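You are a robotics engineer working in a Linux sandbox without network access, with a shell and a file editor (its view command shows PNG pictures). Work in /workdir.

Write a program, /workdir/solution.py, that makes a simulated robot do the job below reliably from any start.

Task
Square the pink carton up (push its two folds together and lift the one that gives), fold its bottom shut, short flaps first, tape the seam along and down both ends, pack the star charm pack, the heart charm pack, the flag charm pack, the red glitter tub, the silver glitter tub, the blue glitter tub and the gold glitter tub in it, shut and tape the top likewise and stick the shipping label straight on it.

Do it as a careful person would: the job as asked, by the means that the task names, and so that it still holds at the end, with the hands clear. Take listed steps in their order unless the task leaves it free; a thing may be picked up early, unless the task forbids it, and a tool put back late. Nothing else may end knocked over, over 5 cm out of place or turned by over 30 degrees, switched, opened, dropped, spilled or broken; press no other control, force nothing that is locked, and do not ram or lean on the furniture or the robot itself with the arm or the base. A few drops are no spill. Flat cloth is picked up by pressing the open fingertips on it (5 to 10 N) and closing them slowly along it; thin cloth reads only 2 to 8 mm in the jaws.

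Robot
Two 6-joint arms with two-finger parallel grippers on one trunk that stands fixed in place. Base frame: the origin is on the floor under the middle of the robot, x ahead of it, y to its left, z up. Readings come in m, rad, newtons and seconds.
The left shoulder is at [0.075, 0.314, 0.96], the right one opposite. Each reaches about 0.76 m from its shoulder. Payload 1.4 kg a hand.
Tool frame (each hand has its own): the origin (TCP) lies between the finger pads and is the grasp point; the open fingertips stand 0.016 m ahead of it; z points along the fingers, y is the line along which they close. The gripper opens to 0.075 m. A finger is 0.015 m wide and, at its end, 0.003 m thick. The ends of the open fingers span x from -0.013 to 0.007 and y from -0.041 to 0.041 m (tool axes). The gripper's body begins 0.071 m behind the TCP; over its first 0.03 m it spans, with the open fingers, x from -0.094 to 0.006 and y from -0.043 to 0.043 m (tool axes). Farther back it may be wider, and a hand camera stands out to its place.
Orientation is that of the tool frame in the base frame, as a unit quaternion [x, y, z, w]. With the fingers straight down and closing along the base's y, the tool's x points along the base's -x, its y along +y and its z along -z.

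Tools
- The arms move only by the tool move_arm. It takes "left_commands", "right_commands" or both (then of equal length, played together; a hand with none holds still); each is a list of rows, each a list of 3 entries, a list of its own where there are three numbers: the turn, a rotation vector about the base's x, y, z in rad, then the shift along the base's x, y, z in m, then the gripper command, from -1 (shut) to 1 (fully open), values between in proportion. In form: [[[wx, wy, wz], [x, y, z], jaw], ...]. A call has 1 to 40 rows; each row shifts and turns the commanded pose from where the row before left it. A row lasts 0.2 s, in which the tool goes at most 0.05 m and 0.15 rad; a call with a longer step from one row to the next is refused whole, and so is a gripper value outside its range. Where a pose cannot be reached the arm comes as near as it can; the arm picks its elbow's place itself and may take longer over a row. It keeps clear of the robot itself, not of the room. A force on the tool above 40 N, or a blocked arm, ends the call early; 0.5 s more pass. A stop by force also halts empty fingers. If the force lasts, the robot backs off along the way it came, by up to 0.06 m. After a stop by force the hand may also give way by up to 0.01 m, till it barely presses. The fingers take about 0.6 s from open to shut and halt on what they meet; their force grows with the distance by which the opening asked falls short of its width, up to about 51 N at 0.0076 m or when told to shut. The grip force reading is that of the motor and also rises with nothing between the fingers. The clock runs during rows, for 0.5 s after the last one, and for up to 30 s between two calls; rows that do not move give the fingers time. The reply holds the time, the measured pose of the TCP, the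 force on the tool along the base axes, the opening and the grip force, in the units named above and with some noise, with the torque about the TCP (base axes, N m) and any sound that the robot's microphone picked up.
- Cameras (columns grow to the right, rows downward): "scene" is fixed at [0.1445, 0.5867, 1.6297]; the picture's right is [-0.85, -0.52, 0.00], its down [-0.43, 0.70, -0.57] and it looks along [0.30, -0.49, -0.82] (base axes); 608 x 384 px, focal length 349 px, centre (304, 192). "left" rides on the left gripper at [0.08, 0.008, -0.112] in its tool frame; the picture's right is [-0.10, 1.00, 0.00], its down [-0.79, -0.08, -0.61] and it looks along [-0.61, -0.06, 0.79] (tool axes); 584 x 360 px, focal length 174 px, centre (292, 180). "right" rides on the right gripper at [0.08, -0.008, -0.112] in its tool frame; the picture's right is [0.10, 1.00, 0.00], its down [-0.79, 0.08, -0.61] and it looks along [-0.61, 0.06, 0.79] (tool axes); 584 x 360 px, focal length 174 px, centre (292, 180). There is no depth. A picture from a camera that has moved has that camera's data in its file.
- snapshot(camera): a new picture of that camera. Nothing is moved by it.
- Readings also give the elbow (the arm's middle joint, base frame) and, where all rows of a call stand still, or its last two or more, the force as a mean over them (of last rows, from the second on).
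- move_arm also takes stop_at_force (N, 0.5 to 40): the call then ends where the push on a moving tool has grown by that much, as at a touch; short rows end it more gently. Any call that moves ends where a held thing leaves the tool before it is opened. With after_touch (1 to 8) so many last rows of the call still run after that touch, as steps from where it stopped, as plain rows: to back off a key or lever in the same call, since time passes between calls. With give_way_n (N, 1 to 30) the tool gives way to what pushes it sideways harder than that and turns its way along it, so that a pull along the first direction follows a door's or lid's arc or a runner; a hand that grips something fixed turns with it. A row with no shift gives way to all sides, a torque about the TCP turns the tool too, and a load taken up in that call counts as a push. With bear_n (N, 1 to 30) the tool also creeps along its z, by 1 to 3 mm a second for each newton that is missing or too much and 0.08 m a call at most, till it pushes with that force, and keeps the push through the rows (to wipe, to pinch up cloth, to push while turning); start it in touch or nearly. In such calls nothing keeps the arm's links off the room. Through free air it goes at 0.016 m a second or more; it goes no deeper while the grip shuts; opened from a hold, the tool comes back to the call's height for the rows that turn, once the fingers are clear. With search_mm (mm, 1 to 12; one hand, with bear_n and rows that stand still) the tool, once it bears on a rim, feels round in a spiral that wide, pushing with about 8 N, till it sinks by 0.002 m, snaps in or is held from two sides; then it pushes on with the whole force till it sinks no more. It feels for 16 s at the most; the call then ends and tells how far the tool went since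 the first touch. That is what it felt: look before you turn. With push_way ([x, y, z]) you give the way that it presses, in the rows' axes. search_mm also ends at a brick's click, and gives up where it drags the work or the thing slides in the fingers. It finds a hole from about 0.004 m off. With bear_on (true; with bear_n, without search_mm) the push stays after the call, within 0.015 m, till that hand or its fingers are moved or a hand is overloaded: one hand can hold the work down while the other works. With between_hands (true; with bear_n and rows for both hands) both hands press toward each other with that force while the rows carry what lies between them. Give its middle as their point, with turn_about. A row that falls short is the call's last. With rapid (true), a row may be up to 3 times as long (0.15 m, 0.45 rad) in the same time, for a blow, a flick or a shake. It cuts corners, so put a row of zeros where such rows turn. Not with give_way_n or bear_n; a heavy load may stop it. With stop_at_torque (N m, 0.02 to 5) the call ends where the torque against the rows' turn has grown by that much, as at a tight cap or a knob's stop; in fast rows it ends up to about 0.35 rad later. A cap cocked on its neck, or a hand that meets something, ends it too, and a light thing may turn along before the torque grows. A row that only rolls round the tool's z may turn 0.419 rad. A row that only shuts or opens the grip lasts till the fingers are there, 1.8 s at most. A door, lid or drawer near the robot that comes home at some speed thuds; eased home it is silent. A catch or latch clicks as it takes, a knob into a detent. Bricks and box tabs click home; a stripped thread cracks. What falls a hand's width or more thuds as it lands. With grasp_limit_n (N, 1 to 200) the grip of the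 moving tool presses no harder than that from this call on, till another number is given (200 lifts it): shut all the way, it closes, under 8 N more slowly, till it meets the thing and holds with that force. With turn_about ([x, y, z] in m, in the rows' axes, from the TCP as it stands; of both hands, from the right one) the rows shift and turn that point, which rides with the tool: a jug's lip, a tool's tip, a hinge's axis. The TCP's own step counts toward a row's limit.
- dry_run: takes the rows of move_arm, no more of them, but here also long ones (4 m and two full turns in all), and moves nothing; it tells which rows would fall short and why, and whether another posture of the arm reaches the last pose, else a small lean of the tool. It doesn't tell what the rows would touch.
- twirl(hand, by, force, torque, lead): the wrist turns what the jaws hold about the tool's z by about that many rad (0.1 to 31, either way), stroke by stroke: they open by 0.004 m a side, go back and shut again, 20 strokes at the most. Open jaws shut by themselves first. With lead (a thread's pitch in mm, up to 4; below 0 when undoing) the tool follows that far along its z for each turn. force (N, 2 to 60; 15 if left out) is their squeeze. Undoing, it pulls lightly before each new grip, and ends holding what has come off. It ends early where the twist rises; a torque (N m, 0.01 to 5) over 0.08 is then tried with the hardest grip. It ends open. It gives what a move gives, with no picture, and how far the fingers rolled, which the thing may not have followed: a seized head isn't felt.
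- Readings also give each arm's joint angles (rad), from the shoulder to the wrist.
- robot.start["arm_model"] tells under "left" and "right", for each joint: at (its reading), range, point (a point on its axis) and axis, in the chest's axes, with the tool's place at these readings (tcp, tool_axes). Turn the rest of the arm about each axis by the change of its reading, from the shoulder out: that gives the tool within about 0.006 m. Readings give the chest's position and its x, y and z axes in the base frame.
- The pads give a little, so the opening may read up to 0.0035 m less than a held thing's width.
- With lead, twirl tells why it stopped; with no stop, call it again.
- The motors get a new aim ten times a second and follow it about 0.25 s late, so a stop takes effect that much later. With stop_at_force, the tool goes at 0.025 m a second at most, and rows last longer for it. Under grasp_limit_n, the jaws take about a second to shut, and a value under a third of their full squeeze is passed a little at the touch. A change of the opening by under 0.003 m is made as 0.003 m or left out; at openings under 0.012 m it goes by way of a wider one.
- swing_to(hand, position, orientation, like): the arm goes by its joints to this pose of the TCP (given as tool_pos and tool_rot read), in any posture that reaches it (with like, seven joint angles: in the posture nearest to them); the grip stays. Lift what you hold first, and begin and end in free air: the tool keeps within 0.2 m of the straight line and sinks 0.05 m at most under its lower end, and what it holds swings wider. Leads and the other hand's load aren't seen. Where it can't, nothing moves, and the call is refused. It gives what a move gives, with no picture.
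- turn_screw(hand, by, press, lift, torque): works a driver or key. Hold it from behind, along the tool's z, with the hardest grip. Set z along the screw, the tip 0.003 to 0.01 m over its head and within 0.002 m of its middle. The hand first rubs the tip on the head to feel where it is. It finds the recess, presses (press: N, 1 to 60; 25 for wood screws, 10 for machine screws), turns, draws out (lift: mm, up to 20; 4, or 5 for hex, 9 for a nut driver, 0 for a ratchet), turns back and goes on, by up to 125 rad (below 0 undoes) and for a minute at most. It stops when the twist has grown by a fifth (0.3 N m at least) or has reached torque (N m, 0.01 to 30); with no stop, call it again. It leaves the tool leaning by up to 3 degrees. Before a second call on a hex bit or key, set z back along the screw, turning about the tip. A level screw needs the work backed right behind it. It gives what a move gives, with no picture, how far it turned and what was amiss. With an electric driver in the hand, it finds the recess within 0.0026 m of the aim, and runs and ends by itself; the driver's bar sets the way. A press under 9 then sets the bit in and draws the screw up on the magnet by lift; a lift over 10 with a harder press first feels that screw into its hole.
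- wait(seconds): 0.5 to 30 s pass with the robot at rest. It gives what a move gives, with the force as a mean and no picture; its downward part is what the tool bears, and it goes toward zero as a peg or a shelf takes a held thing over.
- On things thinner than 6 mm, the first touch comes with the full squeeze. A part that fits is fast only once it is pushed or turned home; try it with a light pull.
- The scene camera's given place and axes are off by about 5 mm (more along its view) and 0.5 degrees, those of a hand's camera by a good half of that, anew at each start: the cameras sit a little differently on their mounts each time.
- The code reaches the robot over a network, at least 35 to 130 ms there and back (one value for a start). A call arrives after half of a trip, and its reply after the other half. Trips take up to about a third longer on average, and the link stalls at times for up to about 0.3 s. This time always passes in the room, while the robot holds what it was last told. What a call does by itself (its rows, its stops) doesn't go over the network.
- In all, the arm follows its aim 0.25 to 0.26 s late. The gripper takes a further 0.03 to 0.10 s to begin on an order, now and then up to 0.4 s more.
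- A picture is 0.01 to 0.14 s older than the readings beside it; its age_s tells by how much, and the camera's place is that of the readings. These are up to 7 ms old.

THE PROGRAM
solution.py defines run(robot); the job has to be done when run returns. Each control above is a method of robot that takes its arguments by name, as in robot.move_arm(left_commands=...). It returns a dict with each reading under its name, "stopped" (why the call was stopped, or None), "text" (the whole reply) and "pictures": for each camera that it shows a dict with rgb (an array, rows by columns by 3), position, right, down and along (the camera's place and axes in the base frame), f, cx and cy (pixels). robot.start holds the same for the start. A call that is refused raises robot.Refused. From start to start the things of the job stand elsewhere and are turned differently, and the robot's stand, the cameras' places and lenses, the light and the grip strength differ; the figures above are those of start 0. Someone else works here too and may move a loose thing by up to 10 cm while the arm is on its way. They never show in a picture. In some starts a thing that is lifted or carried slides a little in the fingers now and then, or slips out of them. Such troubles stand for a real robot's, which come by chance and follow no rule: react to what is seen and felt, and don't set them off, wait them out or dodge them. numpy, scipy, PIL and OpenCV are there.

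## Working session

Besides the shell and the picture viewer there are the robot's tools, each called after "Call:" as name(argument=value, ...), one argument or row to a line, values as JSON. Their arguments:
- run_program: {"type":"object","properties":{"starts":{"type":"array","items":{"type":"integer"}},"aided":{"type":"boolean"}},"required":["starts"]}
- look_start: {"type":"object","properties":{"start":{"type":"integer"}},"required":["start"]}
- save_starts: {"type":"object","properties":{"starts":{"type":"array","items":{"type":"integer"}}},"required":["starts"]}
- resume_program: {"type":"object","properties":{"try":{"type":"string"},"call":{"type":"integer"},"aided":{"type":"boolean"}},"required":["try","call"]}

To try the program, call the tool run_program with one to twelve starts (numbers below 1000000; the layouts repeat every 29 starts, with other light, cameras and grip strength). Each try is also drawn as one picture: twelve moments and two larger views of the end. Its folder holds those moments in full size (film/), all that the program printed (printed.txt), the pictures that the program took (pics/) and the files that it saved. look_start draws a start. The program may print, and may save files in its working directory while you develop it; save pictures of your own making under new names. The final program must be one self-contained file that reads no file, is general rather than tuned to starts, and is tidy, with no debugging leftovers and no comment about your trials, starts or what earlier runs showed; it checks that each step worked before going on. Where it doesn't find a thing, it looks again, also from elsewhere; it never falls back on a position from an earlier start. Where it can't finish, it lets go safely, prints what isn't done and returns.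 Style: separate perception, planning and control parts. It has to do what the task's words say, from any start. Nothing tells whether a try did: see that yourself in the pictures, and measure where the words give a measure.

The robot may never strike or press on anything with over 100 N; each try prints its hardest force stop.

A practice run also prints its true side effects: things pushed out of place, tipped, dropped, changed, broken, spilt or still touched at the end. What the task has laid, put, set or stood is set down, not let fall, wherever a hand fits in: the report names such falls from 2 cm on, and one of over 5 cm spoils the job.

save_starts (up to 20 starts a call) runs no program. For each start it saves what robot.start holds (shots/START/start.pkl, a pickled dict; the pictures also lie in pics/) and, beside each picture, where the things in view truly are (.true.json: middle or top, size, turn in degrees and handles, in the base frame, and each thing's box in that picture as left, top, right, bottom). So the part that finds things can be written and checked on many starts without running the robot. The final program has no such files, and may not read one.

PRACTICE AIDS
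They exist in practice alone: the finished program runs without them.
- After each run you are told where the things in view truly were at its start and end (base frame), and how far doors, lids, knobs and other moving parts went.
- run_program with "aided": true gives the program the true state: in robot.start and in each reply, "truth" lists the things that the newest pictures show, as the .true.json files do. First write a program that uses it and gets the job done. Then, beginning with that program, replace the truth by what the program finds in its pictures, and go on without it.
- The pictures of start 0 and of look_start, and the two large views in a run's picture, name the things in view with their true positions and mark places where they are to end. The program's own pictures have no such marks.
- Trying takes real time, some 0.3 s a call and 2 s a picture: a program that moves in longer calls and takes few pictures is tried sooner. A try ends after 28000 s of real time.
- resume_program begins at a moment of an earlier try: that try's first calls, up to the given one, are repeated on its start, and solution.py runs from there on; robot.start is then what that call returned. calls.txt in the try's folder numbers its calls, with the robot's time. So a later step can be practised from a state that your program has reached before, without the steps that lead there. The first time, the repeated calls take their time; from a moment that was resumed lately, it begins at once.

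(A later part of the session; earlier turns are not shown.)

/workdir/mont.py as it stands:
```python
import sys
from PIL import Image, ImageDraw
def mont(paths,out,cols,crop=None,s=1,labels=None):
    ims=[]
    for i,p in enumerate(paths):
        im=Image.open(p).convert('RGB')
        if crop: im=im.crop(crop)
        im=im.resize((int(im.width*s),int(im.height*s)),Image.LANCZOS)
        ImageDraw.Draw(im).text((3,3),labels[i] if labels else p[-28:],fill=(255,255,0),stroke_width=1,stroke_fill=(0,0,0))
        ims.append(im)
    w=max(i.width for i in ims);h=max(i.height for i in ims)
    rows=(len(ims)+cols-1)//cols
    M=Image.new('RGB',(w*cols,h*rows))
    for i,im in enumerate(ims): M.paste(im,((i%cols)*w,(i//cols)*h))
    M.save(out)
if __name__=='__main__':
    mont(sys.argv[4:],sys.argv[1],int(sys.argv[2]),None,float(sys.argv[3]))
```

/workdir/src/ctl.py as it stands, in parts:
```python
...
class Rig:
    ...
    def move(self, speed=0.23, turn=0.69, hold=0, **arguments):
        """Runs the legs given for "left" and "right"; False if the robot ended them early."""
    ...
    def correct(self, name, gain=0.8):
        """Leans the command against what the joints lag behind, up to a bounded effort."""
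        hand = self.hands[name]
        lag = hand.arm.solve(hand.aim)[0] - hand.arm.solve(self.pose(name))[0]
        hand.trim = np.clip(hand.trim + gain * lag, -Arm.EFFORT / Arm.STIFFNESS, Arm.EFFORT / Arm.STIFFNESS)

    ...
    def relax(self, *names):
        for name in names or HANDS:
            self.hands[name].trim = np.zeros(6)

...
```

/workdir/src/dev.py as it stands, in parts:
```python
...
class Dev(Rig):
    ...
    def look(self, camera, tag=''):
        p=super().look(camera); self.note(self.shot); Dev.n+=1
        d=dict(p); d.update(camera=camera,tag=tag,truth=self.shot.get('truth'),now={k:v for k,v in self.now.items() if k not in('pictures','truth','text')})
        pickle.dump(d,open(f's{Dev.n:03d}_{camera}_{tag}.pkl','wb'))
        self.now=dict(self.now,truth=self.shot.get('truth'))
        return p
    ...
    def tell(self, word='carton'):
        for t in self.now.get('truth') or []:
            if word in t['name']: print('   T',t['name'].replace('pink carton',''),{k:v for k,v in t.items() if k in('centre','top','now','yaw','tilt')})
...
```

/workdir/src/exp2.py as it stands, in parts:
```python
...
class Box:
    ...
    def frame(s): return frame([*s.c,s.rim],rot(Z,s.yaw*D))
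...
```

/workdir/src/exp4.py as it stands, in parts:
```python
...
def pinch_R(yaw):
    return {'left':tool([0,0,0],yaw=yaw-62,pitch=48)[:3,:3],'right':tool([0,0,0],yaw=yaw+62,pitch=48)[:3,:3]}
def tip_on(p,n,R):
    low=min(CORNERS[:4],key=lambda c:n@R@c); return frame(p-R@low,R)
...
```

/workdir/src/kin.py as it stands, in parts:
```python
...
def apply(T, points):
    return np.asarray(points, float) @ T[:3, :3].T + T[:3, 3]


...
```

```bash
cd /workdir; cat src/exp2.py src/exp3.py src/exp4.py; cat pr.sh fake.py fk.py
```

```text
from dev import *
LONG,SHORT=0.2237,0.1517
class Box:
    def __init__(s,c,yaw,shear=0,rim=0.917): s.c,s.yaw,s.shear,s.rim=np.array(c[:2],float),yaw,shear,rim
    def but(s,**k): return Box(**{**dict(c=s.c,yaw=s.yaw,shear=s.shear,rim=s.rim),**k})
    def frame(s): return frame([*s.c,s.rim],rot(Z,s.yaw*D))
    def flap(s,side,a=0):
        ex=rot(Z,s.yaw*D)@X; ey=rot(Z,(s.yaw+s.shear)*D)@Y; c=vec(*s.c,s.rim)
        p,n={'left':(c+ey*SHORT/2,np.cross(Z,ex)),'right':(c-ey*SHORT/2,-np.cross(Z,ex)),'far':(c+ex*LONG/2-0.004*Z,np.cross(ey,Z)),'near':(c-ex*LONG/2-0.004*Z,-np.cross(ey,Z))}[side]
        return frame(p,axes(Z,y=n)@rot(X,a*D))
def box_solids(b,top=0.078,flare=0.03):
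    F=b.frame(); return [TABLE_TOP,Solid(F,(-LONG/2,-SHORT/2-flare,-0.18),(LONG/2,SHORT/2+flare,top))]
def true_box(g):
    T=g.truth; f=T['pink carton']; yaw=wrap(f['yaw'],180)
    a=[T[k]['now'] for k in ('pink carton right wall','pink carton left wall') if k in T]
    seen={t['name']:t for t in g.now.get('truth') or []}
    a=[t['now'] for k,t in seen.items() if k.endswith(('right wall','left wall'))]+[180-t['now'] for k,t in seen.items() if k.endswith('back wall')] or a
    sh=a[0]-90; ey=rot(Z,(yaw+sh)*D)@Y
    return Box(np.array(f['centre'])-ey*SHORT/2,yaw,sh,f['centre'][2]+0.051)
def grip_pose(F,hand,s=0.055,t=0,al=25):
    e=F[:3,0]*np.sign(F[0,0]); z=-F[:3,2]*np.cos(al*D)+e*np.sin(al*D)
    return frame(F[:3,3]+s*F[:3,2]+t*e,axes(z,y=F[:3,1]*SIDE[hand]))
CORNERS=np.array([[x,y,0.016] for x in (-0.008,0.007) for y in (-0.003,0.003)]+[[0.007,0,-0.05],[-0.05,0,-0.029]])
def press(F,R,s,t,out=0.0):
    """closed fingertip on the outer face of a flap"""
    w=F[:3,1]; low=min(w@R@(c-TIP) for c in CORNERS[:4])
    return frame(F[:3,3]+s*F[:3,2]+t*F[:3,0]*np.sign(F[1,0])+(0.002+out-low)*w,R)@frame(-TIP)
def stroke(g,b,side,a0,a1,t,pitch,roll,s=0.058,F=4):
    R=tool([0,0,0],yaw=b.yaw,pitch=pitch,roll=roll)[:3,:3]
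    P=lambda a,s=s,out=0: press(b.flap(side,a),R,s,t,out)
    A=P(a0,s,0.025)
    g.move(right=[(frame([*g.aim('right')[:2,3],max(g.aim('right')[2,3],b.rim+0.1)],g.aim('right')[:3,:3]),-1),frame([*A[:2,3],b.rim+0.1],R),A],speed=0.2)
    an=np.linspace(a0,a1,7); f=lambda a: -b.flap(side,a)[:3,1]*F*np.clip((a-a0+10)/40,0,1)
    L=g.aim('left')
    for seg in (an[:4],an[4:]):
        g.move(right=[(P(a),f(a)) for a in seg],left=[(L,-f(a)*[1,1,0]) for a in seg],speed=0.06); g.look('scene'); g.log(f'{side}{seg[-1]:.0f}')
    g.move(right=[P(a,s,0.004) for a in np.linspace(a1,max(a1-70,20),3)]+[P(max(a1-70,20),s+0.01,0.02)],left=[L],speed=0.12); g.look('right'); g.log('back')
def ramp_pose(b,side,a,R,ell,t=0,out=0,width=0.075):
    F=b.flap(side,a); u,w=F[:3,2],F[:3,1]; n=b.flap(side)[:3,1]; e=F[:3,0]*np.sign(F[0,0])
    E=F[:3,3]+width*u+0.002*w+t*e
    r=R@vec(-np.sin(43*D),0,-np.cos(43*D))
    if r@w<0: r=r/np.linalg.norm(r-(r@e)*e); c=E-ell*r
    else: c=E-ell*u
    c=c+max(0,-0.015*(R[:,0]@w))*w+out*w
    return frame(c,R)@frame([0.008,0,-0.016])
def ramp_fold(g,b,side,top,pitch=14,t=0.01,a0=0,hand='right',lean=20):
    n=b.flap(side)[:3,1]; e=np.cross(n,Z); e*=np.sign(e[0])
    R=lambda a: axes(-Z+e*np.tan(pitch*D)+n*np.tan(np.interp(a,[80,115],[lean,0])*D),x=n-0.25*e*(n[1]>0))
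    P=lambda a,out=0: ramp_pose(b,side,a,R(a),np.interp(a,[0,63,90,140],[0.010,0.012,0.008,0.006]),t,out)
    A=shifted(P(a0),0.012*Z+0.004*n)
    g.move(**{hand:[-1]+g.sweep(hand,shifted(A,0.015*Z))+[A]}); g.log('ready',[hand]); g.correct(hand)
    an=[a for a in (15,30,45,60,70,80,90,100,110,120,128) if a0<=a<top]+[top]
    for a in an:
        g.track(**{hand:[P(a)]})
        if a in (60,80,100,120,top): g.look('left'); g.log(f'{side}{a:.0f}',[hand])
    g.relax(); g.move(**{hand:[P(top-25,0.002),P(top-55,0.006),shifted(P(top-55,0.006),0.06*Z)]},speed=0.12); g.look('left'); g.log('back',[hand])
def box_near(g,yaw):
    b=true_box(g); f=g.truth['pink carton']; b.yaw=wrap(f['yaw']+180-yaw,360)+yaw
    b.c=(np.array(f['centre'])-rot(Z,(b.yaw+b.shear)*D)@Y*SHORT/2)[:2]; return b
def press2(F,R,s,t,out=0.0):
    w=F[:3,1]; low=min(w@R@(c-TIP) for c in CORNERS[:4]); e=F[:3,0]*np.sign(F[0,0])
    return frame(F[:3,3]+s*F[:3,2]+t*e+(0.002+out-low)*w,R)@frame(-TIP)
def overbend(g,b,start,top=140,lean=(33,25),side=(28,12),t=(0.025,0.01),s=0.062):
    P={}
    for h,name,l,sd,tt in zip(HANDS,('near','far'),lean,side,t):
        n=b.flap(name)[:3,1]; e=np.cross(n,Z); e*=np.sign(e[0]); R=axes(-Z-n*np.tan(l*D)+e*np.tan(sd*D),x=n-0.3*e*(h=='left'))
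        P[h]=lambda a,out=0,name=name,R=R,tt=tt: press2(b.flap(name,a),R,s,tt,out)
    g.move(**{h:[-1]+g.sweep(h,shifted(P[h](a0,0.015),0.025*Z))+[P[h](a0,0.012)] for h,a0 in zip(HANDS,start)}); g.log('ready')
    for h in HANDS: g.correct(h)
    for a in [a for a in (45,60,75,90,105,120,132) if min(start)<a<top]+[top]:
        g.track(**{h:[P[h](max(a,a0+5))] for h,a0 in zip(HANDS,start)})
        if a in (60,90,120,top): g.look('scene'); g.log(f'at{a}')
    g.relax(); g.move(**{h:[P[h](top-25,0.002),P[h](top-60,0.006),P[h](top-90,0.02)] for h in HANDS},speed=0.12); g.look('left'); g.look('right'); g.look('scene'); g.log('back')
def turn_box(g,b,goal,a=-18):
    G=lambda x,s=0.055: grip_pose(x.flap('right',a),'right',s=s,al=12)
    g.solids=box_solids(b); g.move(left=g.way('left',eye([0.42,-0.15,0.88],0.46,yaw=-60,pitch=55)))
    g.move(right=g.way('right',G(b,0.12))+[0.3]); g.log('above',['right']); g.move(right=G(b),speed=0.1); g.move(right=-1,hold=3); g.log('grip',['right'])
    mid=lambda k: b.but(c=b.c+k*(goal.c-b.c),yaw=b.yaw+k*(goal.yaw-b.yaw),rim=b.rim+0.002)
    g.move(right=[G(mid(k)) for k in (0,.25,.5,.75,1)],turn=0.45,speed=0.1); g.correct('right'); g.move(right=G(goal),hold=1); g.log('turned',['right']); g.relax()
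    g.move(right=[0.3,G(goal,0.1)]); g.look('left'); g.log('free',['right'])
def shut_long(g,b,tl=-0.04,tr=0.04):
    R={'left':tool([0,0,0],yaw=b.yaw-55,pitch=40)[:3,:3],'right':tool([0,0,0],yaw=b.yaw,pitch=18,roll=28)[:3,:3]}
    P=lambda h,a,out=0,s=0.06: press2(b.flap(h,a),R[h],s,tl if h=='left' else tr,out)
    a0={'left':0,'right':-18}
    g.solids=box_solids(b); g.move(**{h:[-1]+g.way(h,P(h,a0[h],0.03,0.1))+[P(h,a0[h],0.012)] for h in HANDS}); g.log('ready')
    for h in HANDS: g.correct(h)
    for a in (0,20,40,55,70,82,91):
        g.track(**{h:[P(h,a)] for h in HANDS})
        if a in (20,55,82,91): g.look('scene'); g.log(f'at{a}')
    g.look('left'); g.look('right')
    H=b.frame()@tip([tl,0,0.002],at=(0.003,0),yaw=-55,pitch=40)
    g.move(left=(shifted(H,0.003*Z),jaw_for(0.066)),hold=2); g.move(left=(H,-5*Z)); g.log('hold')
    g.relax('right'); g.move(right=[P('right',90,0.05)]); g.look('left'); g.look('right'); g.look('scene'); g.log('alone')
    g.memo['b']=b
def inner(b,h,y=-0.028,lean=22):
    return b.frame()@frame([0,y,h],axes(vec(0,np.sin(lean*D),-np.cos(lean*D)),x=-Y))@frame(-TIP)
def spread(g,b,w=0.066):
    g.solids=box_solids(b)
    A=inner(b,0.085,0.0,15); A=frame(A[:3,3],rot(Y,-10*D)@A[:3,:3])
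    g.move(right=[0.2]+g.way('right',A)); g.move(right=[inner(b,0.035),inner(b,0.0)],speed=0.1); g.correct('right'); g.log('in',['right'])
    g.move(right=[(inner(b,0),jaw_for(w))],hold=1); g.move(right=[(inner(b,-0.02),-12*Z),(inner(b,-0.046),-10*Z)],speed=0.04,hold=1); g.look('left'); g.log('down',['right']); print(g.width('right'))
def flap_push(b,side,a,s=0.06,k=0.017): return -b.flap(side,a)[:3,1]*k*(0.4*a+4.2)/s
def long_left(g,b,top=55,t=-0.02):
    R=tool([0,0,0],yaw=b.yaw-60,pitch=48)[:3,:3]
    P=lambda a,out=0,s=0.06: press2(b.flap('left',a),R,s,t,out)
    g.move(left=[-1]+g.way('left',P(0,0.03,0.08))+[P(0,0.012)]); g.correct('left')
    H=g.aim('right')
    for a in (5,15,25,35,45,top):
        f=flap_push(b,'left',a); g.track(left=[(P(a),f)],right=[(H,-10*Z-f*[1,1,0])]); g.hands['right'].trim*=0.6; g.look('scene'); g.log(f'left{a}')
    g.relax(); g.move(left=P(25),right=(H,-10*Z)); g.look('right'); g.log('eased')
    g.move(right=[0.0,0.0,0.0,inner(b,0.03,lean=20),inner(b,0.09,-0.03,20)]); g.look('left'); g.look('right'); g.log('out')
def shut_long(g,b,t=-0.02):
    R={'left':tool([0,0,0],yaw=b.yaw-60,pitch=42)[:3,:3],'right':tool([0,0,0],yaw=b.yaw,pitch=15,roll=35)[:3,:3]}
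    P=lambda h,a,out=0,s=0.056: press2(b.flap(h,a),R[h],s,t,out)
    g.solids=box_solids(b); g.move(right=[-1]+g.way('right',P('right',-11,0.03,0.1))+[P('right',-11,0.012)],left=[-1]+g.way('left',P('left',28,0.04,0.08))+[P('left',28,0.012)]); g.log('ready')
    for h in HANDS: g.correct(h)
    for l,r in ((30,-5),(40,12),(48,30),(56,48),(66,65),(78,78),(90,90)):
        g.track(left=[(P('left',l),flap_push(b,'left',l)*min(1,(l-25)/25))],right=[(P('right',r),flap_push(b,'right',r))]); g.look('scene'); g.log(f'at{r}')
    g.look('left'); g.look('right')
    g.memo['b']=b
def gp(b,side,a,s=0.05,al=45,t=0.085,back=0):
    F=b.flap(side,a); e=b.frame()[:3,0]; z=-F[:3,2]*np.cos(al*D)+e*np.sin(al*D)
    return frame(F[:3,3]+s*F[:3,2]-t*e-back*z,axes(z,x=-e))
def steer(g,b,goal):
    mid=lambda k: b.but(c=b.c+k*(goal.c-b.c),yaw=b.yaw+k*(goal.yaw-b.yaw))
    g.relax('right'); g.move(right=[inner(mid(k),-0.032) for k in (0,.25,.5,.75,1)],turn=0.4,speed=0.07); g.correct('right'); g.move(right=inner(goal,-0.044),speed=0.05,hold=1); g.look('left'); g.log('steer',['right'])
def grip_fold(g,b,h,top,a0=0):
    g.solids=box_solids(b)
    g.move(**{h:[0.2]+g.way(h,gp(b,h,a0,back=0.075))}); g.correct(h); g.move(**{h:gp(b,h,a0)},speed=0.1); g.correct(h); g.move(**{h:[gp(b,h,a0),-1]},hold=3); g.log('grip'); print(g.width(h))
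    for a in (15,30,45,top):
        g.track(**{h:[gp(b,h,a)]}); g.look('scene'); g.log(f'fold{a}')
    g.relax(h); r=0.6*(top-7); g.move(**{h:[gp(b,h,r),-0.3,-0.3,gp(b,h,r,back=0.075)]},speed=0.12); g.look(h); g.log('let go')
def let_flaps(g,b):
    g.relax(); g.move(right=[0.0,0.0,0.0,inner(b,0.03,-0.035,lean=20),inner(b,0.09,-0.045,20)]); g.look('left'); g.look('right'); g.log('out')
def watch(g): g.move(left=g.way('left',eye([0.42,-0.15,0.88],0.40,yaw=-60,pitch=50)))
def known(g,b): return b if 'fake' in os.getcwd() else box_near(g,b.yaw)
def carry(g,h,b,goal,a,lift=0.012):
    mid=lambda k,l: b.but(c=b.c+k*(goal.c-b.c),yaw=b.yaw+k*(goal.yaw-b.yaw),rim=b.rim+l)
    g.relax(h); g.move(**{h:[gp(mid(k,lift),h,a) for k in (0,.33,.67,1)]},turn=0.5,speed=0.1); g.correct(h); g.move(**{h:gp(goal,h,a)},speed=0.05,hold=1); g.look('scene'); g.log('carried')
def unhand(g,h,b,a):
    g.relax(h); g.move(**{h:[gp(b,h,a),-0.3,-0.3,gp(b,h,a,back=0.075)]},speed=0.12); g.look(h); g.log('let go')
def PR(b): return {'left':tool([0,0,0],yaw=b.yaw-55,pitch=36)[:3,:3],'right':tool([0,0,0],yaw=b.yaw,pitch=15,roll=35)[:3,:3]}
def press_down(g,b,h,a0,t=-0.03,s=0.058):
    P=lambda a,out=0,s=s: press2(b.flap(h,a),PR(b)[h],s,t,out)
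    g.solids=box_solids(b); g.move(**{h:[-1]+g.way(h,P(a0,0.05,0.07))+[P(a0,0.012,s+0.006)]}); g.correct(h)
    for a in (a0+12,60,75,90):
        g.track(**{h:[(P(a,0,s+0.006*(90-a)/50),-Z*min(1,(a-a0)/30)*0.017*(0.4*a+4.2)/s)]}); g.look('scene'); g.log(f'press{a:.0f}')
from exp2 import *
def take_over(g,b,t=-0.07):
    R=PR(b)['left']; top=b.frame()@frame([0,0,0.002]); w=0.062
    g.relax(); P=press2(b.flap('left',90),R,0.058,t+0.025); g.move(left=(P,-5*Z),speed=0.06)
    H=top@tip([t,0,0],at=(0.007,0),yaw=-55,pitch=36)
    g.move(left=[(shifted(H,0.002*Z),jaw_for(w),-3*Z),(H,-9*Z)],speed=0.03,hold=2); g.log('both')
    g.move(right=shifted(g.aim('right'),[0,-0.04,0.07]),left=(H,-11*Z)); g.correct('left'); g.move(left=(H,-11*Z)); g.look('left'); g.look('right'); g.log('alone')
def fetch(g,b,gam=15):
    g.solids=box_solids(b,0.005,0)
    t=g.truth.get('blue tape gun') or dict(centre=[0.444,-0.576,0.769],yaw=10)
    G=frame(t['centre'],rot(Z,t['yaw']*D)); g.move(right=g.way('right',shifted(G@tool([-0.058,-.017,-.008],pitch=gam),0.07*Z)))
    return take_gun(g,gam)
def seam_path(b,drop=0.05,r=0.010,th0=76,th1=36):
    e=LONG/2+0.002
    P=[(e+r,z,th0-z/drop*8,90) for z in np.linspace(-drop,0,4)]
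    P+=[(e+r*np.sin(a*D),r*np.cos(a*D),np.interp(a,[0,90],[th1+5,th0]),a) for a in (68,45,22,0)]
    P+=[(s,r,th1,0) for s in np.linspace(e,-e,9)[1:]]
    P+=[(-e+r*np.sin(a*D),r*np.cos(a*D),th1,a) for a in (-45,-90)]
    return P
def gun_leg(g,b,s,z,th,a=0,F=0):
    top=b.frame()@frame([0,0,0.002]); n=top[:3,:3]@vec(np.sin(a*D),0,np.cos(a*D))
    return gunpose(top,s,z,th)@g.memo['GT'],-F*n
GUN=np.array([(0.038,0.0115,0,0.06),(0.135,-0.045,0,0.036),(0.09,-0.02,0,0.042),(-0.06,-0.017,0,0.02),(-0.1,-0.017,0,0.02),(-0.14,-0.017,0,0.02)])
def gun_load(g): return np.column_stack([apply(inv(g.memo['GT']),GUN[:,:3]),GUN[:,3]])
def gun_state(g,b):
    t=[x for x in g.now.get('truth') or [] if 'gun' in x['name']]
    if t:
        G=g.pose('right')@inv(g.memo['GT']); print('      gun est',G[:3,3].round(3),'true',t[0]['centre'],t[0]['yaw'],t[0]['tilt'],'roller',(apply(inv(b.frame()),apply(G,ROLLER))*1e3).round(0))
from exp3 import *
def gun_back(g,G=None):
    G=g.memo['G'] if G is None else G; T=G@g.memo['GT']; h=g.hands['right']
    g.relax(); g.move(right=g.way('right',shifted(T,0.08*Z),gun_load(g))); g.correct('right')
    g.move(right=shifted(T,0.012*Z),speed=0.1); h.weight=1.5; g.move(right=T,speed=0.04,hold=1); h.weight=0; g.relax(); g.log('gun down',['right'])
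    g.move(right=[T,0.6],hold=1); g.move(right=shifted(T,0.09*Z)); g.look('right'); g.tell('gun')
def pinch_R(yaw):
    return {'left':tool([0,0,0],yaw=yaw-62,pitch=48)[:3,:3],'right':tool([0,0,0],yaw=yaw+62,pitch=48)[:3,:3]}
def tip_on(p,n,R):
    low=min(CORNERS[:4],key=lambda c:n@R@c); return frame(p-R@low,R)
def tumble(g,E,height,inset=0.025,F=6):
    """E: frame at the middle of the near bottom edge, x into the box"""
    yaw=np.arctan2(E[1,0],E[0,0])/D; R=pinch_R(yaw); ey=E[:3,1]; H=height-inset; L=np.hypot(H,inset); a0=np.arctan2(inset,H)
    def at(x,z,out=0,f=0,down=0): return {h:(tip_on(apply(E,[x,SIDE[h]*(SHORT/2+0.002+out),z]),SIDE[h]*ey,R[h]),-SIDE[h]*ey*f-down*Z) for h in HANDS}
    g.relax(); g.move(**{h:[-1]+g.way(h,at(inset,H+0.03,0.04)[h][0])+[at(inset,H,0.012)[h]] for h in HANDS}); [g.correct(h) for h in HANDS]; g.log('ready')
    g.move(**at(inset,H,0.004),speed=0.05); [g.correct(h) for h in HANDS]
    g.move(**at(inset,H,0,F),speed=0.02,hold=1); g.look('scene'); g.log('pinch')
    for a,slide in ((10,0),(20,0),(32,0),(45,0.01),(60,0.035),(75,0.07),(88,0.10)):
        s=at(slide+L*np.sin(a0-a*D),L*np.cos(a0-a*D),0,F,1.0); g.move(**s,speed=0.05); g.look('scene'); g.log(f'a{a}'); g.tell('inside')
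    g.move(**at(0.1-H,inset,0.02),speed=0.05); g.move(**at(0.1-H,inset+0.08,0.06)); g.look('scene'); g.log('free')
#!/bin/bash
n=${1:-$(ls runs | tail -1 | cut -d_ -f1)}
for d in runs/${n}_*; do echo "## $d"; grep -v '^====' $d/printed.txt | cut -c1-${2:-220}; done
"""kinematic dry run: python3 fake.py START  (prints only warnings)"""
import sys,os,pickle,io,contextlib,importlib.util
sys.path.insert(0,'/workdir/src'); sys.path.insert(0,'/workdir')
from kin import *
from lay import layout
class Fake:
    class Refused(Exception): pass
    def __init__(s,n):
        s.start=pickle.load(open(f'/workdir/shots/{n%29}/start.pkl','rb'))
        s.truth=list(layout(n%29)[0].values()); s.start['truth']=s.truth
        s.now={k:v for k,v in s.start.items() if k!='pictures'}
        s.T={h:frame(s.now[h+'_tool_pos'],Rotation.from_quat(s.now[h+'_tool_rot']).as_matrix()) for h in HANDS}
    def move_arm(s,**k):
        n=0
        for h in HANDS:
            rows=k.get(h+'_commands') or []; n=max(n,len(rows))
            for w,d,j in rows:
                assert np.linalg.norm(d)<=0.05*(3 if k.get('rapid') else 1) and np.linalg.norm(w)<=0.15*(3 if k.get('rapid') else 1),(w,d)
                s.T[h]=frame(s.T[h][:3,3]+d,rot(w,1)@s.T[h][:3,:3]); s.now[h+'_width']=(j+1)*0.0375
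            s.now[h+'_tool_pos']=s.T[h][:3,3].tolist(); s.now[h+'_tool_rot']=Rotation.from_matrix(s.T[h][:3,:3]).as_quat().tolist()
            s.now[h+'_joint angles']=np.insert(ARMS[h].solve(s.T[h])[0],2,0).tolist()
        s.now['time']+=0.2*n+0.6; s.now['stopped']=None
        return dict(s.now)
    def wait(s,seconds): s.now['time']+=seconds; return dict(s.now)
    def snapshot(s,camera): return dict(pictures=s.start['pictures'],truth=s.truth)
for n in map(int,sys.argv[1:]):
    d=f'/tmp/fake/x_start{n}'; os.makedirs(d,exist_ok=True); os.chdir(d)
    sp=importlib.util.spec_from_file_location('sol','/workdir/solution.py'); m=importlib.util.module_from_spec(sp); sp.loader.exec_module(m)
    out=io.StringIO(); r=Fake(n)
    try:
        with contextlib.redirect_stdout(out): m.run(r)
    finally:
        L=out.getvalue().splitlines(); bad=[(l[:110],next((x[:22] for x in L[i:] if x.startswith('[')),'')) for i,l in enumerate(L) if l.startswith(('UNREACH','WARN'))]
        print(n,'time %.0f'%r.now['time'],len(bad),'warnings'); [print('  ',*b) for b in bad[:6]]
"""dry run of a resumed program: python3 fk.py RUN_DIR TIME"""
import sys,os,pickle,io,contextlib,importlib.util
sys.path.insert(0,'/workdir/src'); sys.path.insert(0,'/workdir')
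d,t=sys.argv[1],float(sys.argv[2]); sys.argv=sys.argv[:1]
from fake import *
import ctl
n=int(d.split('start')[-1].split('_')[0]); r=Fake(n)
rec=min(pickle.load(open(f'/workdir/runs/{d}/trace.pkl','rb')),key=lambda x:abs(x['t']-t))
r.truth=list(rec['known'].values()); r.start['truth']=r.truth; r.start['time']=r.now['time']=rec['t']
for h in HANDS:
    r.T[h]=rec['hands'][h].sent
    for s in (r.start,r.now):
        s[h+'_tool_pos']=rec[h]['read'][:3,3].tolist(); s[h+'_tool_rot']=Rotation.from_matrix(rec[h]['read'][:3,:3]).as_quat().tolist()
dd=f'/tmp/fake/x_start{n}'; os.makedirs(dd,exist_ok=True); os.chdir(dd)
sp=importlib.util.spec_from_file_location('sol','/workdir/solution.py'); m=importlib.util.module_from_spec(sp); sp.loader.exec_module(m)
out=io.StringIO()
try:
    with contextlib.redirect_stdout(out): m.run(r)
finally:
    L=out.getvalue().splitlines(); bad=[(l[:110],next((x[:22] for x in L[i:] if x.startswith('[')),'')) for i,l in enumerate(L) if l.startswith(('UNREACH','WARN'))]
    print(L[0],'time %.0f'%r.now['time'],len(bad),'warnings'); [print('  ',*b) for b in bad[:8]]
```

Call:
resume_program(
  try="036_start6",
  call=265,
  aided=true,
)

```text
start 6: the program ran to its end; ended at 315 s after 28 calls; force stops 0; side effects: none; picture: runs/037_start6/film.png
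truly, at the start (base frame, m): pink carton middle [0.425, -0.185, 0.742], turned -90.0 degrees; star charm pack middle [0.478, 0.131, 0.753], turned -69.0 degrees; pink carton inside top [0.38, -0.185, 0.818], turned -90.0 degrees; heart charm pack middle [0.355, 0.06, 0.753], turned -59.0 degrees; flag charm pack middle [0.457, -0.022, 0.753], turned -179.0 degrees; red glitter tub middle [0.265, -0.044, 0.758], turned -135.0 degrees; silver glitter tub middle [0.473, 0.048, 0.758], turned -3.0 degrees; blue glitter tub middle [0.278, 0.086, 0.758], turned 88.0 degrees; gold glitter tub middle [0.552, 0.169, 0.758], turned 70.0 degrees; shipping label middle [0.573, 0.07, 0.815], turned -90.0 degrees; pink carton left bottom flap middle [0.34, -0.15, 0.748], turned to 0.0 degrees (shut 90.0, open 0.0); pink carton front bottom flap middle [0.336, -0.185, 0.742], turned to 0.0 degrees (shut 90.0, open 0.0); pink carton left wall middle [0.425, -0.15, 0.748], turned to 2.0 degrees (shut 90.0, open 0.0); pink carton back bottom flap middle [0.336, -0.335, 0.751], turned to 0.0 degrees (shut 90.0, open 0.0); pink carton left top flap middle [0.51, -0.15, 0.748], turned to 0.0 degrees (shut 90.0, open 0.0); pink carton back wall middle [0.425, -0.335, 0.751], turned to 178.0 degrees (shut 90.0, open 0.0)
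truly, at the end (base frame, m): pink carton middle [0.498, -0.067, 0.866], turned 178.0 degrees; star charm pack middle [0.478, 0.131, 0.753], turned -69.0 degrees; pink carton inside top [0.495, -0.143, 0.911], turned 178.0 degrees; heart charm pack middle [0.355, 0.06, 0.753], turned -59.0 degrees; flag charm pack middle [0.465, 0.011, 0.753], turned 174.0 degrees; red glitter tub middle [0.265, -0.044, 0.758], turned -135.0 degrees; silver glitter tub middle [0.474, 0.056, 0.758], turned -2.0 degrees; blue glitter tub middle [0.278, 0.086, 0.758], turned 88.0 degrees; gold glitter tub middle [0.552, 0.169, 0.758], turned 70.0 degrees; shipping label middle [0.573, 0.07, 0.815], turned -90.0 degrees; pink carton right wall middle [0.385, -0.14, 0.866], turned to 90.8 degrees (shut 90.0, open 0.0); pink carton right top flap middle [0.385, -0.14, 0.781], turned to 0.1 degrees (shut 90.0, open 0.0); pink carton back wall middle [0.495, -0.221, 0.866], turned to 89.2 degrees (shut 90.0, open 0.0); pink carton right bottom flap middle [0.423, -0.141, 0.913], turned to 89.7 degrees (shut 90.0, open 0.0); pink carton back top flap middle [0.495, -0.221, 0.778], turned to -0.4 degrees (shut 90.0, open 0.0); pink carton front top flap middle [0.498, -0.072, 0.778], turned to 7.1 degrees (shut 90.0, open 0.0)
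truly, parts that move: pink carton left bottom flap turns from 90 (shut) to 0 (open) degrees: 0 at the start, 0 to 0 on the way, 0 at the end; pink carton front bottom flap turns from 90 (shut) to 0 (open) degrees: 0 at the start, 0 to 89.3 on the way, 89.2 at the end; pink carton left wall turns from 90 (shut) to 0 (open) degrees: 2 at the start, 2 to 2 on the way, 2 at the end; pink carton back bottom flap turns from 90 (shut) to 0 (open) degrees: 0 at the start, 0 to 89.9 on the way, 89.8 at the end; pink carton left top flap turns from 90 (shut) to 0 (open) degrees: 0 at the start, 0 to 0 on the way, 0 at the end; pink carton back wall turns from 90 (shut) to 0 (open) degrees: 178 at the start, 89.2 to 178 on the way, 89.2 at the end; pink carton right bottom flap turns from 90 (shut) to 0 (open) degrees: 89.7 at the start, 89.7 to 89.7 on the way, 89.7 at the end; pink carton right wall turns from 90 (shut) to 0 (open) degrees: 90.8 at the start, 90.8 to 90.8 on the way, 90.8 at the end
                                                                                                                                                                                                                                                                                                                                                                                                                                                                                                                                                                                                                                                                                                                                                                                                                                                                                                                                                                                                                                                                                                                                                                                                                                                                                                                                                                                                                                                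                                                                                                                                                                                                                                                                                                                                                                                                                                                                                                                                                                                                                                                                                                                                                                                                                                                                                                                                                                                                                                                                                                                                                  .
```

```bash
cd /workdir; ./pr.sh 037 300 | grep -v '^ *\.*$'; ls runs/037_start6 runs/037_start6/pics
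```

```text
## runs/037_start6
resumed True
[295.9] gun down r(393,-606,765) e(5,-3,4) F(-2,1,2) T(0.9,5.4,-4.1,0.3,0.1,0.0) | C[0.499, -0.068, 0.866] y178 t90 fbf=89 rbf=90 rw=91
   T blue tape gun {'centre': [0.447, -0.577, 0.769], 'yaw': 11.0, 'tilt': 0}
[301.6] ready  l(407,-31,897) e(0,3,-2) F(-3,3,0) T(0.9,-0.9,1.9,-0.3,-0.1,-0.0) r(389,-249,898) e(-11,-2,-1) F(-1,0,2) T(2.8,4.2,-2.3,-0.8,0.0,0.3) | C[0.499, -0.068, 0.866] y178 t90 bbf=90 bw=89 fbf=89 ftf=7 rbf=90 rw=91
[303.3] pinch  l(407,-56,905) e(0,-10,6) F(-4,6,0) T(1.8,-0.6,1.1,-0.5,-0.3,0.1) r(405,-233,900) e(5,2,1) F(0,-2,1) T(3.3,0.9,-2.3,0.0,-0.2,0.0) | C[0.498, -0.068, 0.866] y178 t90 bbf=90 bw=89 fbf=89 ftf=7 rbf=90 rw=91
[304.6] a10    l(378,-58,905) e(-1,-13,4) F(4,-2,-1) T(1.4,-3.4,2.5,-0.3,0.0,0.1) r(379,-231,901) e(6,3,0) F(3,-1,0) T(0.8,0.5,-1.8,0.2,-0.1,0.0) | C[0.498, -0.067, 0.866] y178 t90 bbf=90 bw=89 fbf=89 ftf=7 rbf=90 rw=91
   T  inside {'top': [0.495, -0.143, 0.911], 'yaw': 178.0}
[305.9] a20    l(349,-57,904) e(-3,-13,6) F(3,-2,-1) T(2.2,-1.8,0.3,-0.2,0.2,0.1) r(352,-230,900) e(7,3,2) F(2,0,-1) T(0.5,-0.2,1.5,0.1,-0.1,0.0) | C[0.498, -0.067, 0.866] y178 t90 bbf=90 bw=89 fbf=89 rbf=90 rw=91
   T  inside {'top': [0.495, -0.143, 0.911], 'yaw': 178.0}
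[307.3] a32    l(318,-56,895) e(-3,-13,7) F(4,-3,-1) T(1.2,-1.0,0.1,-0.3,0.2,0.1) r(316,-228,889) e(2,4,1) F(3,-1,0) T(0.5,0.1,-0.1,-0.1,-0.1,-0.1) | C[0.498, -0.067, 0.866] y178 t90 bbf=90 bw=89 fbf=89 rbf=90 rw=91
   T  inside {'top': [0.495, -0.143, 0.911], 'yaw': 178.0}
[308.6] a45    l(296,-56,878) e(-4,-14,7) F(3,-4,0) T(0.5,-1.5,0.7,-0.3,0.1,0.1) r(295,-228,872) e(1,3,0) F(3,0,0) T(-0.2,0.5,-0.5,-0.2,-0.1,-0.1) | C[0.498, -0.067, 0.866] y178 t90 bbf=90 bw=89 fbf=89 rbf=90 rw=91
   T  inside {'top': [0.495, -0.143, 0.911], 'yaw': 178.0}
[309.8] a60    l(292,-58,853) e(-3,-15,10) F(1,0,2) T(-0.1,0.3,1.2,-0.3,0.1,0.1) r(288,-228,844) e(-1,3,1) F(0,0,2) T(0.2,3.1,-0.7,-0.4,-0.1,-0.1) | C[0.498, -0.067, 0.866] y178 t90 bw=89 fbf=89 ftf=7 rbf=90 rw=91
   T  inside {'top': [0.495, -0.143, 0.911], 'yaw': 178.0}
[311.3] a75    l(308,-56,817) e(-1,-13,8) F(-3,3,1) T(0.5,-0.7,0.2,-0.2,-0.2,-0.1) r(301,-228,809) e(-2,4,0) F(0,0,1) T(0.2,4.7,-2.7,-0.3,-0.1,-0.0) | C[0.498, -0.067, 0.866] y178 t90 bw=89 fbf=89 ftf=7 rbf=90 rw=91
   T  inside {'top': [0.495, -0.143, 0.911], 'yaw': 178.0}
[312.8] a88    l(327,-57,784) e(-2,-14,8) F(-3,2,2) T(0.2,-0.1,-0.1,-0.2,-0.1,-0.1) r(321,-227,776) e(-1,5,1) F(-3,-1,2) T(-1.2,4.5,-1.7,-0.3,-0.1,-0.0) | C[0.498, -0.067, 0.866] y178 t90 bw=89 fbf=89 ftf=7 rbf=90 rw=91
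   T  inside {'top': [0.495, -0.143, 0.911], 'yaw': 178.0}
[315.1] free   l(337,9,857) e(8,-7,7) F(-1,0,-2) T(-1.1,0.5,-0.7,0.8,-0.2,-0.2) r(334,-296,851) e(15,-4,1) F(1,0,-1) T(-3.8,4.3,-4.4,1.2,-0.2,-0.4) | C[0.498, -0.067, 0.866] y178 t90 bbf=90 bw=89 fbf=89 ftf=7 rbf=90 rw=91
runs/037_start6:
calls.txt
film
film.png
pics
printed.txt
s001_left_.pkl
s002_right_.pkl
s003_scene_.pkl
s004_scene_.pkl
s005_scene_.pkl
s006_scene_.pkl
s007_scene_.pkl
s008_scene_.pkl
s009_scene_.pkl
s010_scene_.pkl
s011_scene_.pkl
solution.py
trace.pkl

runs/037_start6/pics:
321_left.json
321_left.png
328_right.json
328_right.png
332_scene.json
332_scene.png
334_scene.json
334_scene.png
336_scene.json
336_scene.png
338_scene.json
338_scene.png
340_scene.json
340_scene.png
342_scene.json
342_scene.png
344_scene.json
344_scene.png
346_scene.json
346_scene.png
349_scene.json
349_scene.png
```

View /workdir/runs/037_start6/film.png

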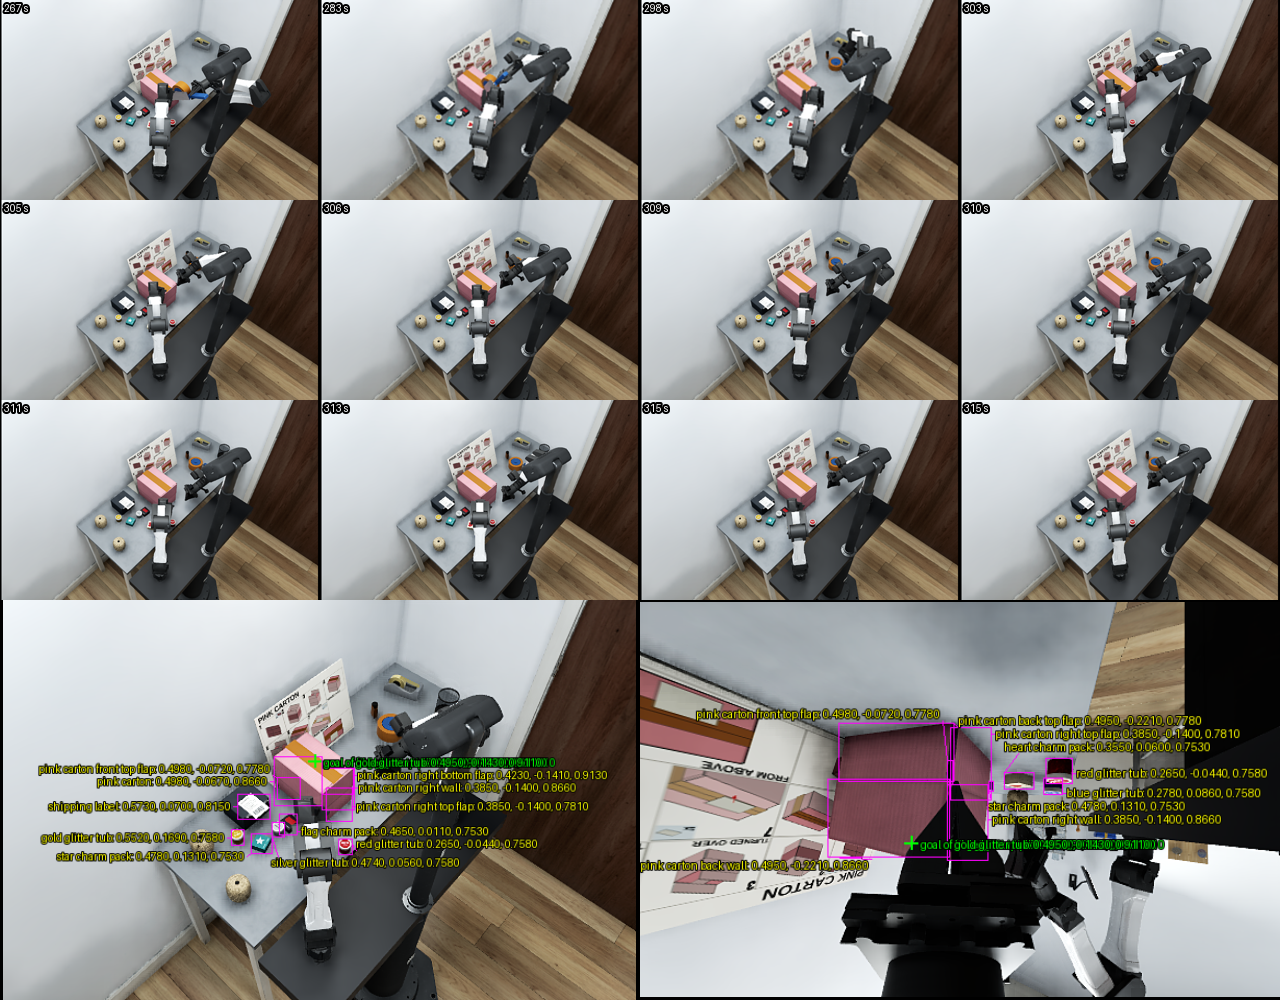

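```bash
cd /workdir
cat >> src/exp4.py <<'E'
def pinch_lift(g,b,F=14):
    B=frame([*b.c,TABLE],rot(Z,b.yaw*D)); ey=B[:3,1]; R=pinch_R(b.yaw)
    def at(x,z,out=0,f=0): return {h:(tip_on(apply(B,[x,SIDE[h]*(SHORT/2+0.002+out),z]),SIDE[h]*ey,R[h]),-SIDE[h]*ey*f) for h in HANDS}
    x,z=-0.08,0.125
    g.relax(); g.move(**at(x,z,0.015)); [g.correct(h) for h in HANDS]; g.log('ready')
    g.move(**at(x,z,0,F),speed=0.02,hold=1); g.look('scene'); g.log('pinch')
    for dz in (0.02,0.05,0.08,0.11,0.14):
        g.move(**at(x,z+dz,0,F),speed=0.05); g.look('scene'); g.log(f'up{dz}'); g.tell('inside')
    for dx,zz in ((0.01,0.225),(0.02,0.21),(0.03,0.195)):
        g.move(**at(x+dx,zz,0,F),speed=0.04); g.look('scene'); g.log(f'dn{zz}'); g.tell('inside')
    g.move(**at(x+0.03,0.195,0.03),speed=0.05); g.look('scene'); g.log('free')
E
cat > solution.py <<'E'
import sys; sys.path.insert(0,'/workdir/src')
from exp4 import *
def run(robot):
    g=Dev(robot); b=g.memo['b']
    pinch_lift(g,b)
    pad()
E
grep -n ' 30[012]\.' runs/037_start6/calls.txt | cut -c1-100; python3 fk.py 037_start6 301.6
```

```text
273:273 301.6 s move_arm
274:274 302.3 s move_arm
resumed True time 315 0 warnings
```

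Call:
resume_program(
  try="037_start6",
  call=273,
  aided=true,
)

```text
start 6: the program ran to its end; ended at 316 s after 21 calls; force stops 0; side effects: none; picture: runs/038_start6/film.png
truly, at the start (base frame, m): pink carton middle [0.425, -0.185, 0.742], turned -90.0 degrees; star charm pack middle [0.478, 0.131, 0.753], turned -69.0 degrees; pink carton inside top [0.38, -0.185, 0.818], turned -90.0 degrees; heart charm pack middle [0.355, 0.06, 0.753], turned -59.0 degrees; flag charm pack middle [0.457, -0.022, 0.753], turned -179.0 degrees; red glitter tub middle [0.265, -0.044, 0.758], turned -135.0 degrees; silver glitter tub middle [0.473, 0.048, 0.758], turned -3.0 degrees; blue glitter tub middle [0.278, 0.086, 0.758], turned 88.0 degrees; gold glitter tub middle [0.552, 0.169, 0.758], turned 70.0 degrees; shipping label middle [0.573, 0.07, 0.815], turned -90.0 degrees; pink carton left bottom flap middle [0.34, -0.15, 0.748], turned to 0.0 degrees (shut 90.0, open 0.0); pink carton front bottom flap middle [0.336, -0.185, 0.742], turned to 0.0 degrees (shut 90.0, open 0.0); pink carton left wall middle [0.425, -0.15, 0.748], turned to 2.0 degrees (shut 90.0, open 0.0); pink carton back bottom flap middle [0.336, -0.335, 0.751], turned to 0.0 degrees (shut 90.0, open 0.0); pink carton left top flap middle [0.51, -0.15, 0.748], turned to 0.0 degrees (shut 90.0, open 0.0); pink carton back wall middle [0.425, -0.335, 0.751], turned to 178.0 degrees (shut 90.0, open 0.0)
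truly, at the end (base frame, m): pink carton middle [0.361, -0.069, 0.866], turned 180.0 degrees; star charm pack middle [0.478, 0.131, 0.753], turned -69.0 degrees; pink carton inside top [0.36, -0.145, 0.911], turned 180.0 degrees; flag charm pack middle [0.465, 0.011, 0.753], turned 174.0 degrees; red glitter tub middle [0.265, -0.044, 0.758], turned -135.0 degrees; silver glitter tub middle [0.474, 0.056, 0.758], turned -2.0 degrees; gold glitter tub middle [0.552, 0.169, 0.758], turned 70.0 degrees; shipping label middle [0.573, 0.07, 0.815], turned -90.0 degrees; pink carton back bottom flap middle [0.362, -0.184, 0.917], turned to 89.7 degrees (shut 90.0, open 0.0); pink carton back wall middle [0.362, -0.222, 0.866], turned to 89.2 degrees (shut 90.0, open 0.0); pink carton front bottom flap middle [0.36, -0.107, 0.917], turned to 89.2 degrees (shut 90.0, open 0.0); pink carton left wall middle [0.473, -0.146, 0.866], turned to 90.8 degrees (shut 90.0, open 0.0); pink carton back top flap middle [0.362, -0.222, 0.778], turned to 0.4 degrees (shut 90.0, open 0.0); pink carton front top flap middle [0.361, -0.074, 0.778], turned to 7.1 degrees (shut 90.0, open 0.0); pink carton right bottom flap middle [0.288, -0.144, 0.913], turned to 89.7 degrees (shut 90.0, open 0.0); pink carton left top flap middle [0.472, -0.147, 0.781], turned to 1.4 degrees (shut 90.0, open 0.0)
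truly, parts that move: pink carton left bottom flap turns from 90 (shut) to 0 (open) degrees: 0 at the start, 0 to 0 on the way, 0 at the end; pink carton front bottom flap turns from 90 (shut) to 0 (open) degrees: 0 at the start, 0 to 89.2 on the way, 89.2 at the end; pink carton left wall turns from 90 (shut) to 0 (open) degrees: 2 at the start, 2 to 90.8 on the way, 90.8 at the end; pink carton back bottom flap turns from 90 (shut) to 0 (open) degrees: 0 at the start, 0 to 89.8 on the way, 89.7 at the end; pink carton left top flap turns from 90 (shut) to 0 (open) degrees: 0 at the start, 0 to 1.4 on the way, 1.4 at the end; pink carton back wall turns from 90 (shut) to 0 (open) degrees: 178 at the start, 89.2 to 178 on the way, 89.2 at the end; pink carton right wall turns from 90 (shut) to 0 (open) degrees: 90.8 at the start, 90.8 to 90.8 on the way, 90.8 at the end; pink carton right bottom flap turns from 90 (shut) to 0 (open) degrees: 89.7 at the start, 89.7 to 89.7 on the way, 89.7 at the end
                                                                                                                                                                                                                                                                                                                                                                                                                                                                                                                                                                                                                                                                                                                                                                                                                                                                                                                                                                                                                                                                                                                                                                                                                                                                                                                                                                                                                                      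                                                                                                                                                                                                                                                                                                                                                                                                                                                                                                                                                                                                                                                                                                                                                                                                                                                                                                                                                                                                                                                                                                                                                            .
```

```bash
cd /workdir; ./pr.sh 038 200 | grep -v '^ *\.*$' | sed 's/T([^)]*)//g'; python3 mont.py v/a.png 4 0.55 $(ls runs/038_start6/pics/*scene.png)
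```

```text
## runs/038_start6
resumed True
[302.4] ready  l(415,-26,868) e(-1,5,-1) F(-1,0,1)  r(401,-252,868) e(-7,-1,-2) F(0,0,2)  | C[0.499, -0.068, 0.866] y178 t90 bbf=90 bw=89 fbf=8
[304.0] pinch  l(413,-60,879) e(-2,-14,9) F(-4,16,2)  r(415,-232,871) e(6,4,1) F(1,-12,0)  | C[0.499, -0.069, 0.866] y178 t90 bbf=90 bw=89 fbf=
[305.0] up0.02 l(415,-61,895) e(0,-14,5) F(0,9,-3)  r(420,-234,891) e(12,1,1) F(0,-10,-4)  | C[0.499, -0.07, 0.874] y178 t89 bbf=90 bw=89 fbf=
   T  inside {'top': [0.5, -0.147, 0.92], 'yaw': 178.0}
[306.3] up0.05 l(415,-61,925) e(0,-14,5) F(1,9,-3)  r(422,-234,922) e(13,1,2) F(1,-8,-3)  | C[0.494, -0.073, 0.89] y176 t90 bbf=90 bw=89 fbf=
   T  inside {'top': [0.5, -0.15, 0.933], 'yaw': 176.0}
[307.6] up0.08 l(414,-60,953) e(-1,-13,4) F(0,9,-3)  r(420,-234,952) e(11,1,2) F(0,-8,-2)  | C[0.484, -0.073, 0.904] y175 t91 bbf=90 bw=89 fbf
   T  inside {'top': [0.497, -0.151, 0.943], 'yaw': 175.0}
[308.9] up0.11 l(414,-60,982) e(-1,-14,2) F(1,10,-4)  r(422,-235,980) e(13,1,0) F(0,-10,-2)  | C[0.474, -0.073, 0.921] y175 t90 bbf=90 bw=89 
   T  inside {'top': [0.493, -0.152, 0.957], 'yaw': 175.0}
[310.1] up0.14 l(414,-61,1011) e(-2,-14,1) F(0,10,-3)  r(422,-236,1010) e(13,0,0) F(0,-9,-3)  | C[0.473, -0.074, 0.95] y175 t90 bbf=90 bw=89 f
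   T  inside {'top': [0.493, -0.152, 0.986], 'yaw': 175.0}
[312.0] dn0.225 l(421,-59,975) e(-5,-13,5) F(0,9,1)  r(424,-234,973) e(6,1,3) F(0,-8,2)  | C[0.476, -0.073, 0.911] y174 t90 bbf=90 bw=89 fbf=8
   T  inside {'top': [0.496, -0.152, 0.945], 'yaw': 174.0}
[313.3] dn0.21 l(433,-60,962) e(-2,-12,8) F(-1,10,3)  r(440,-233,962) e(11,3,8) F(-5,-10,5)  | C[0.484, -0.071, 0.905] y176 t89 bbf=90 bw=89 fbf
   T  inside {'top': [0.509, -0.148, 0.94], 'yaw': 176.0}
[314.6] dn0.195 l(442,-58,945) e(-3,-10,5) F(-4,13,0)  r(453,-231,953) e(14,5,13) F(-5,-12,9)  | C[0.488, -0.067, 0.905] y178 t89 bbf=90 bw=89 f
   T  inside {'top': [0.517, -0.143, 0.939], 'yaw': 178.0}
[315.8] free   l(449,-26,942) e(3,-8,2) F(5,-3,0)  r(444,-263,945) e(6,4,5) F(-4,0,-2)  | C[0.361, -0.069, 0.866] y180 t90 bbf=90 bw=89 fbf=89 f
```

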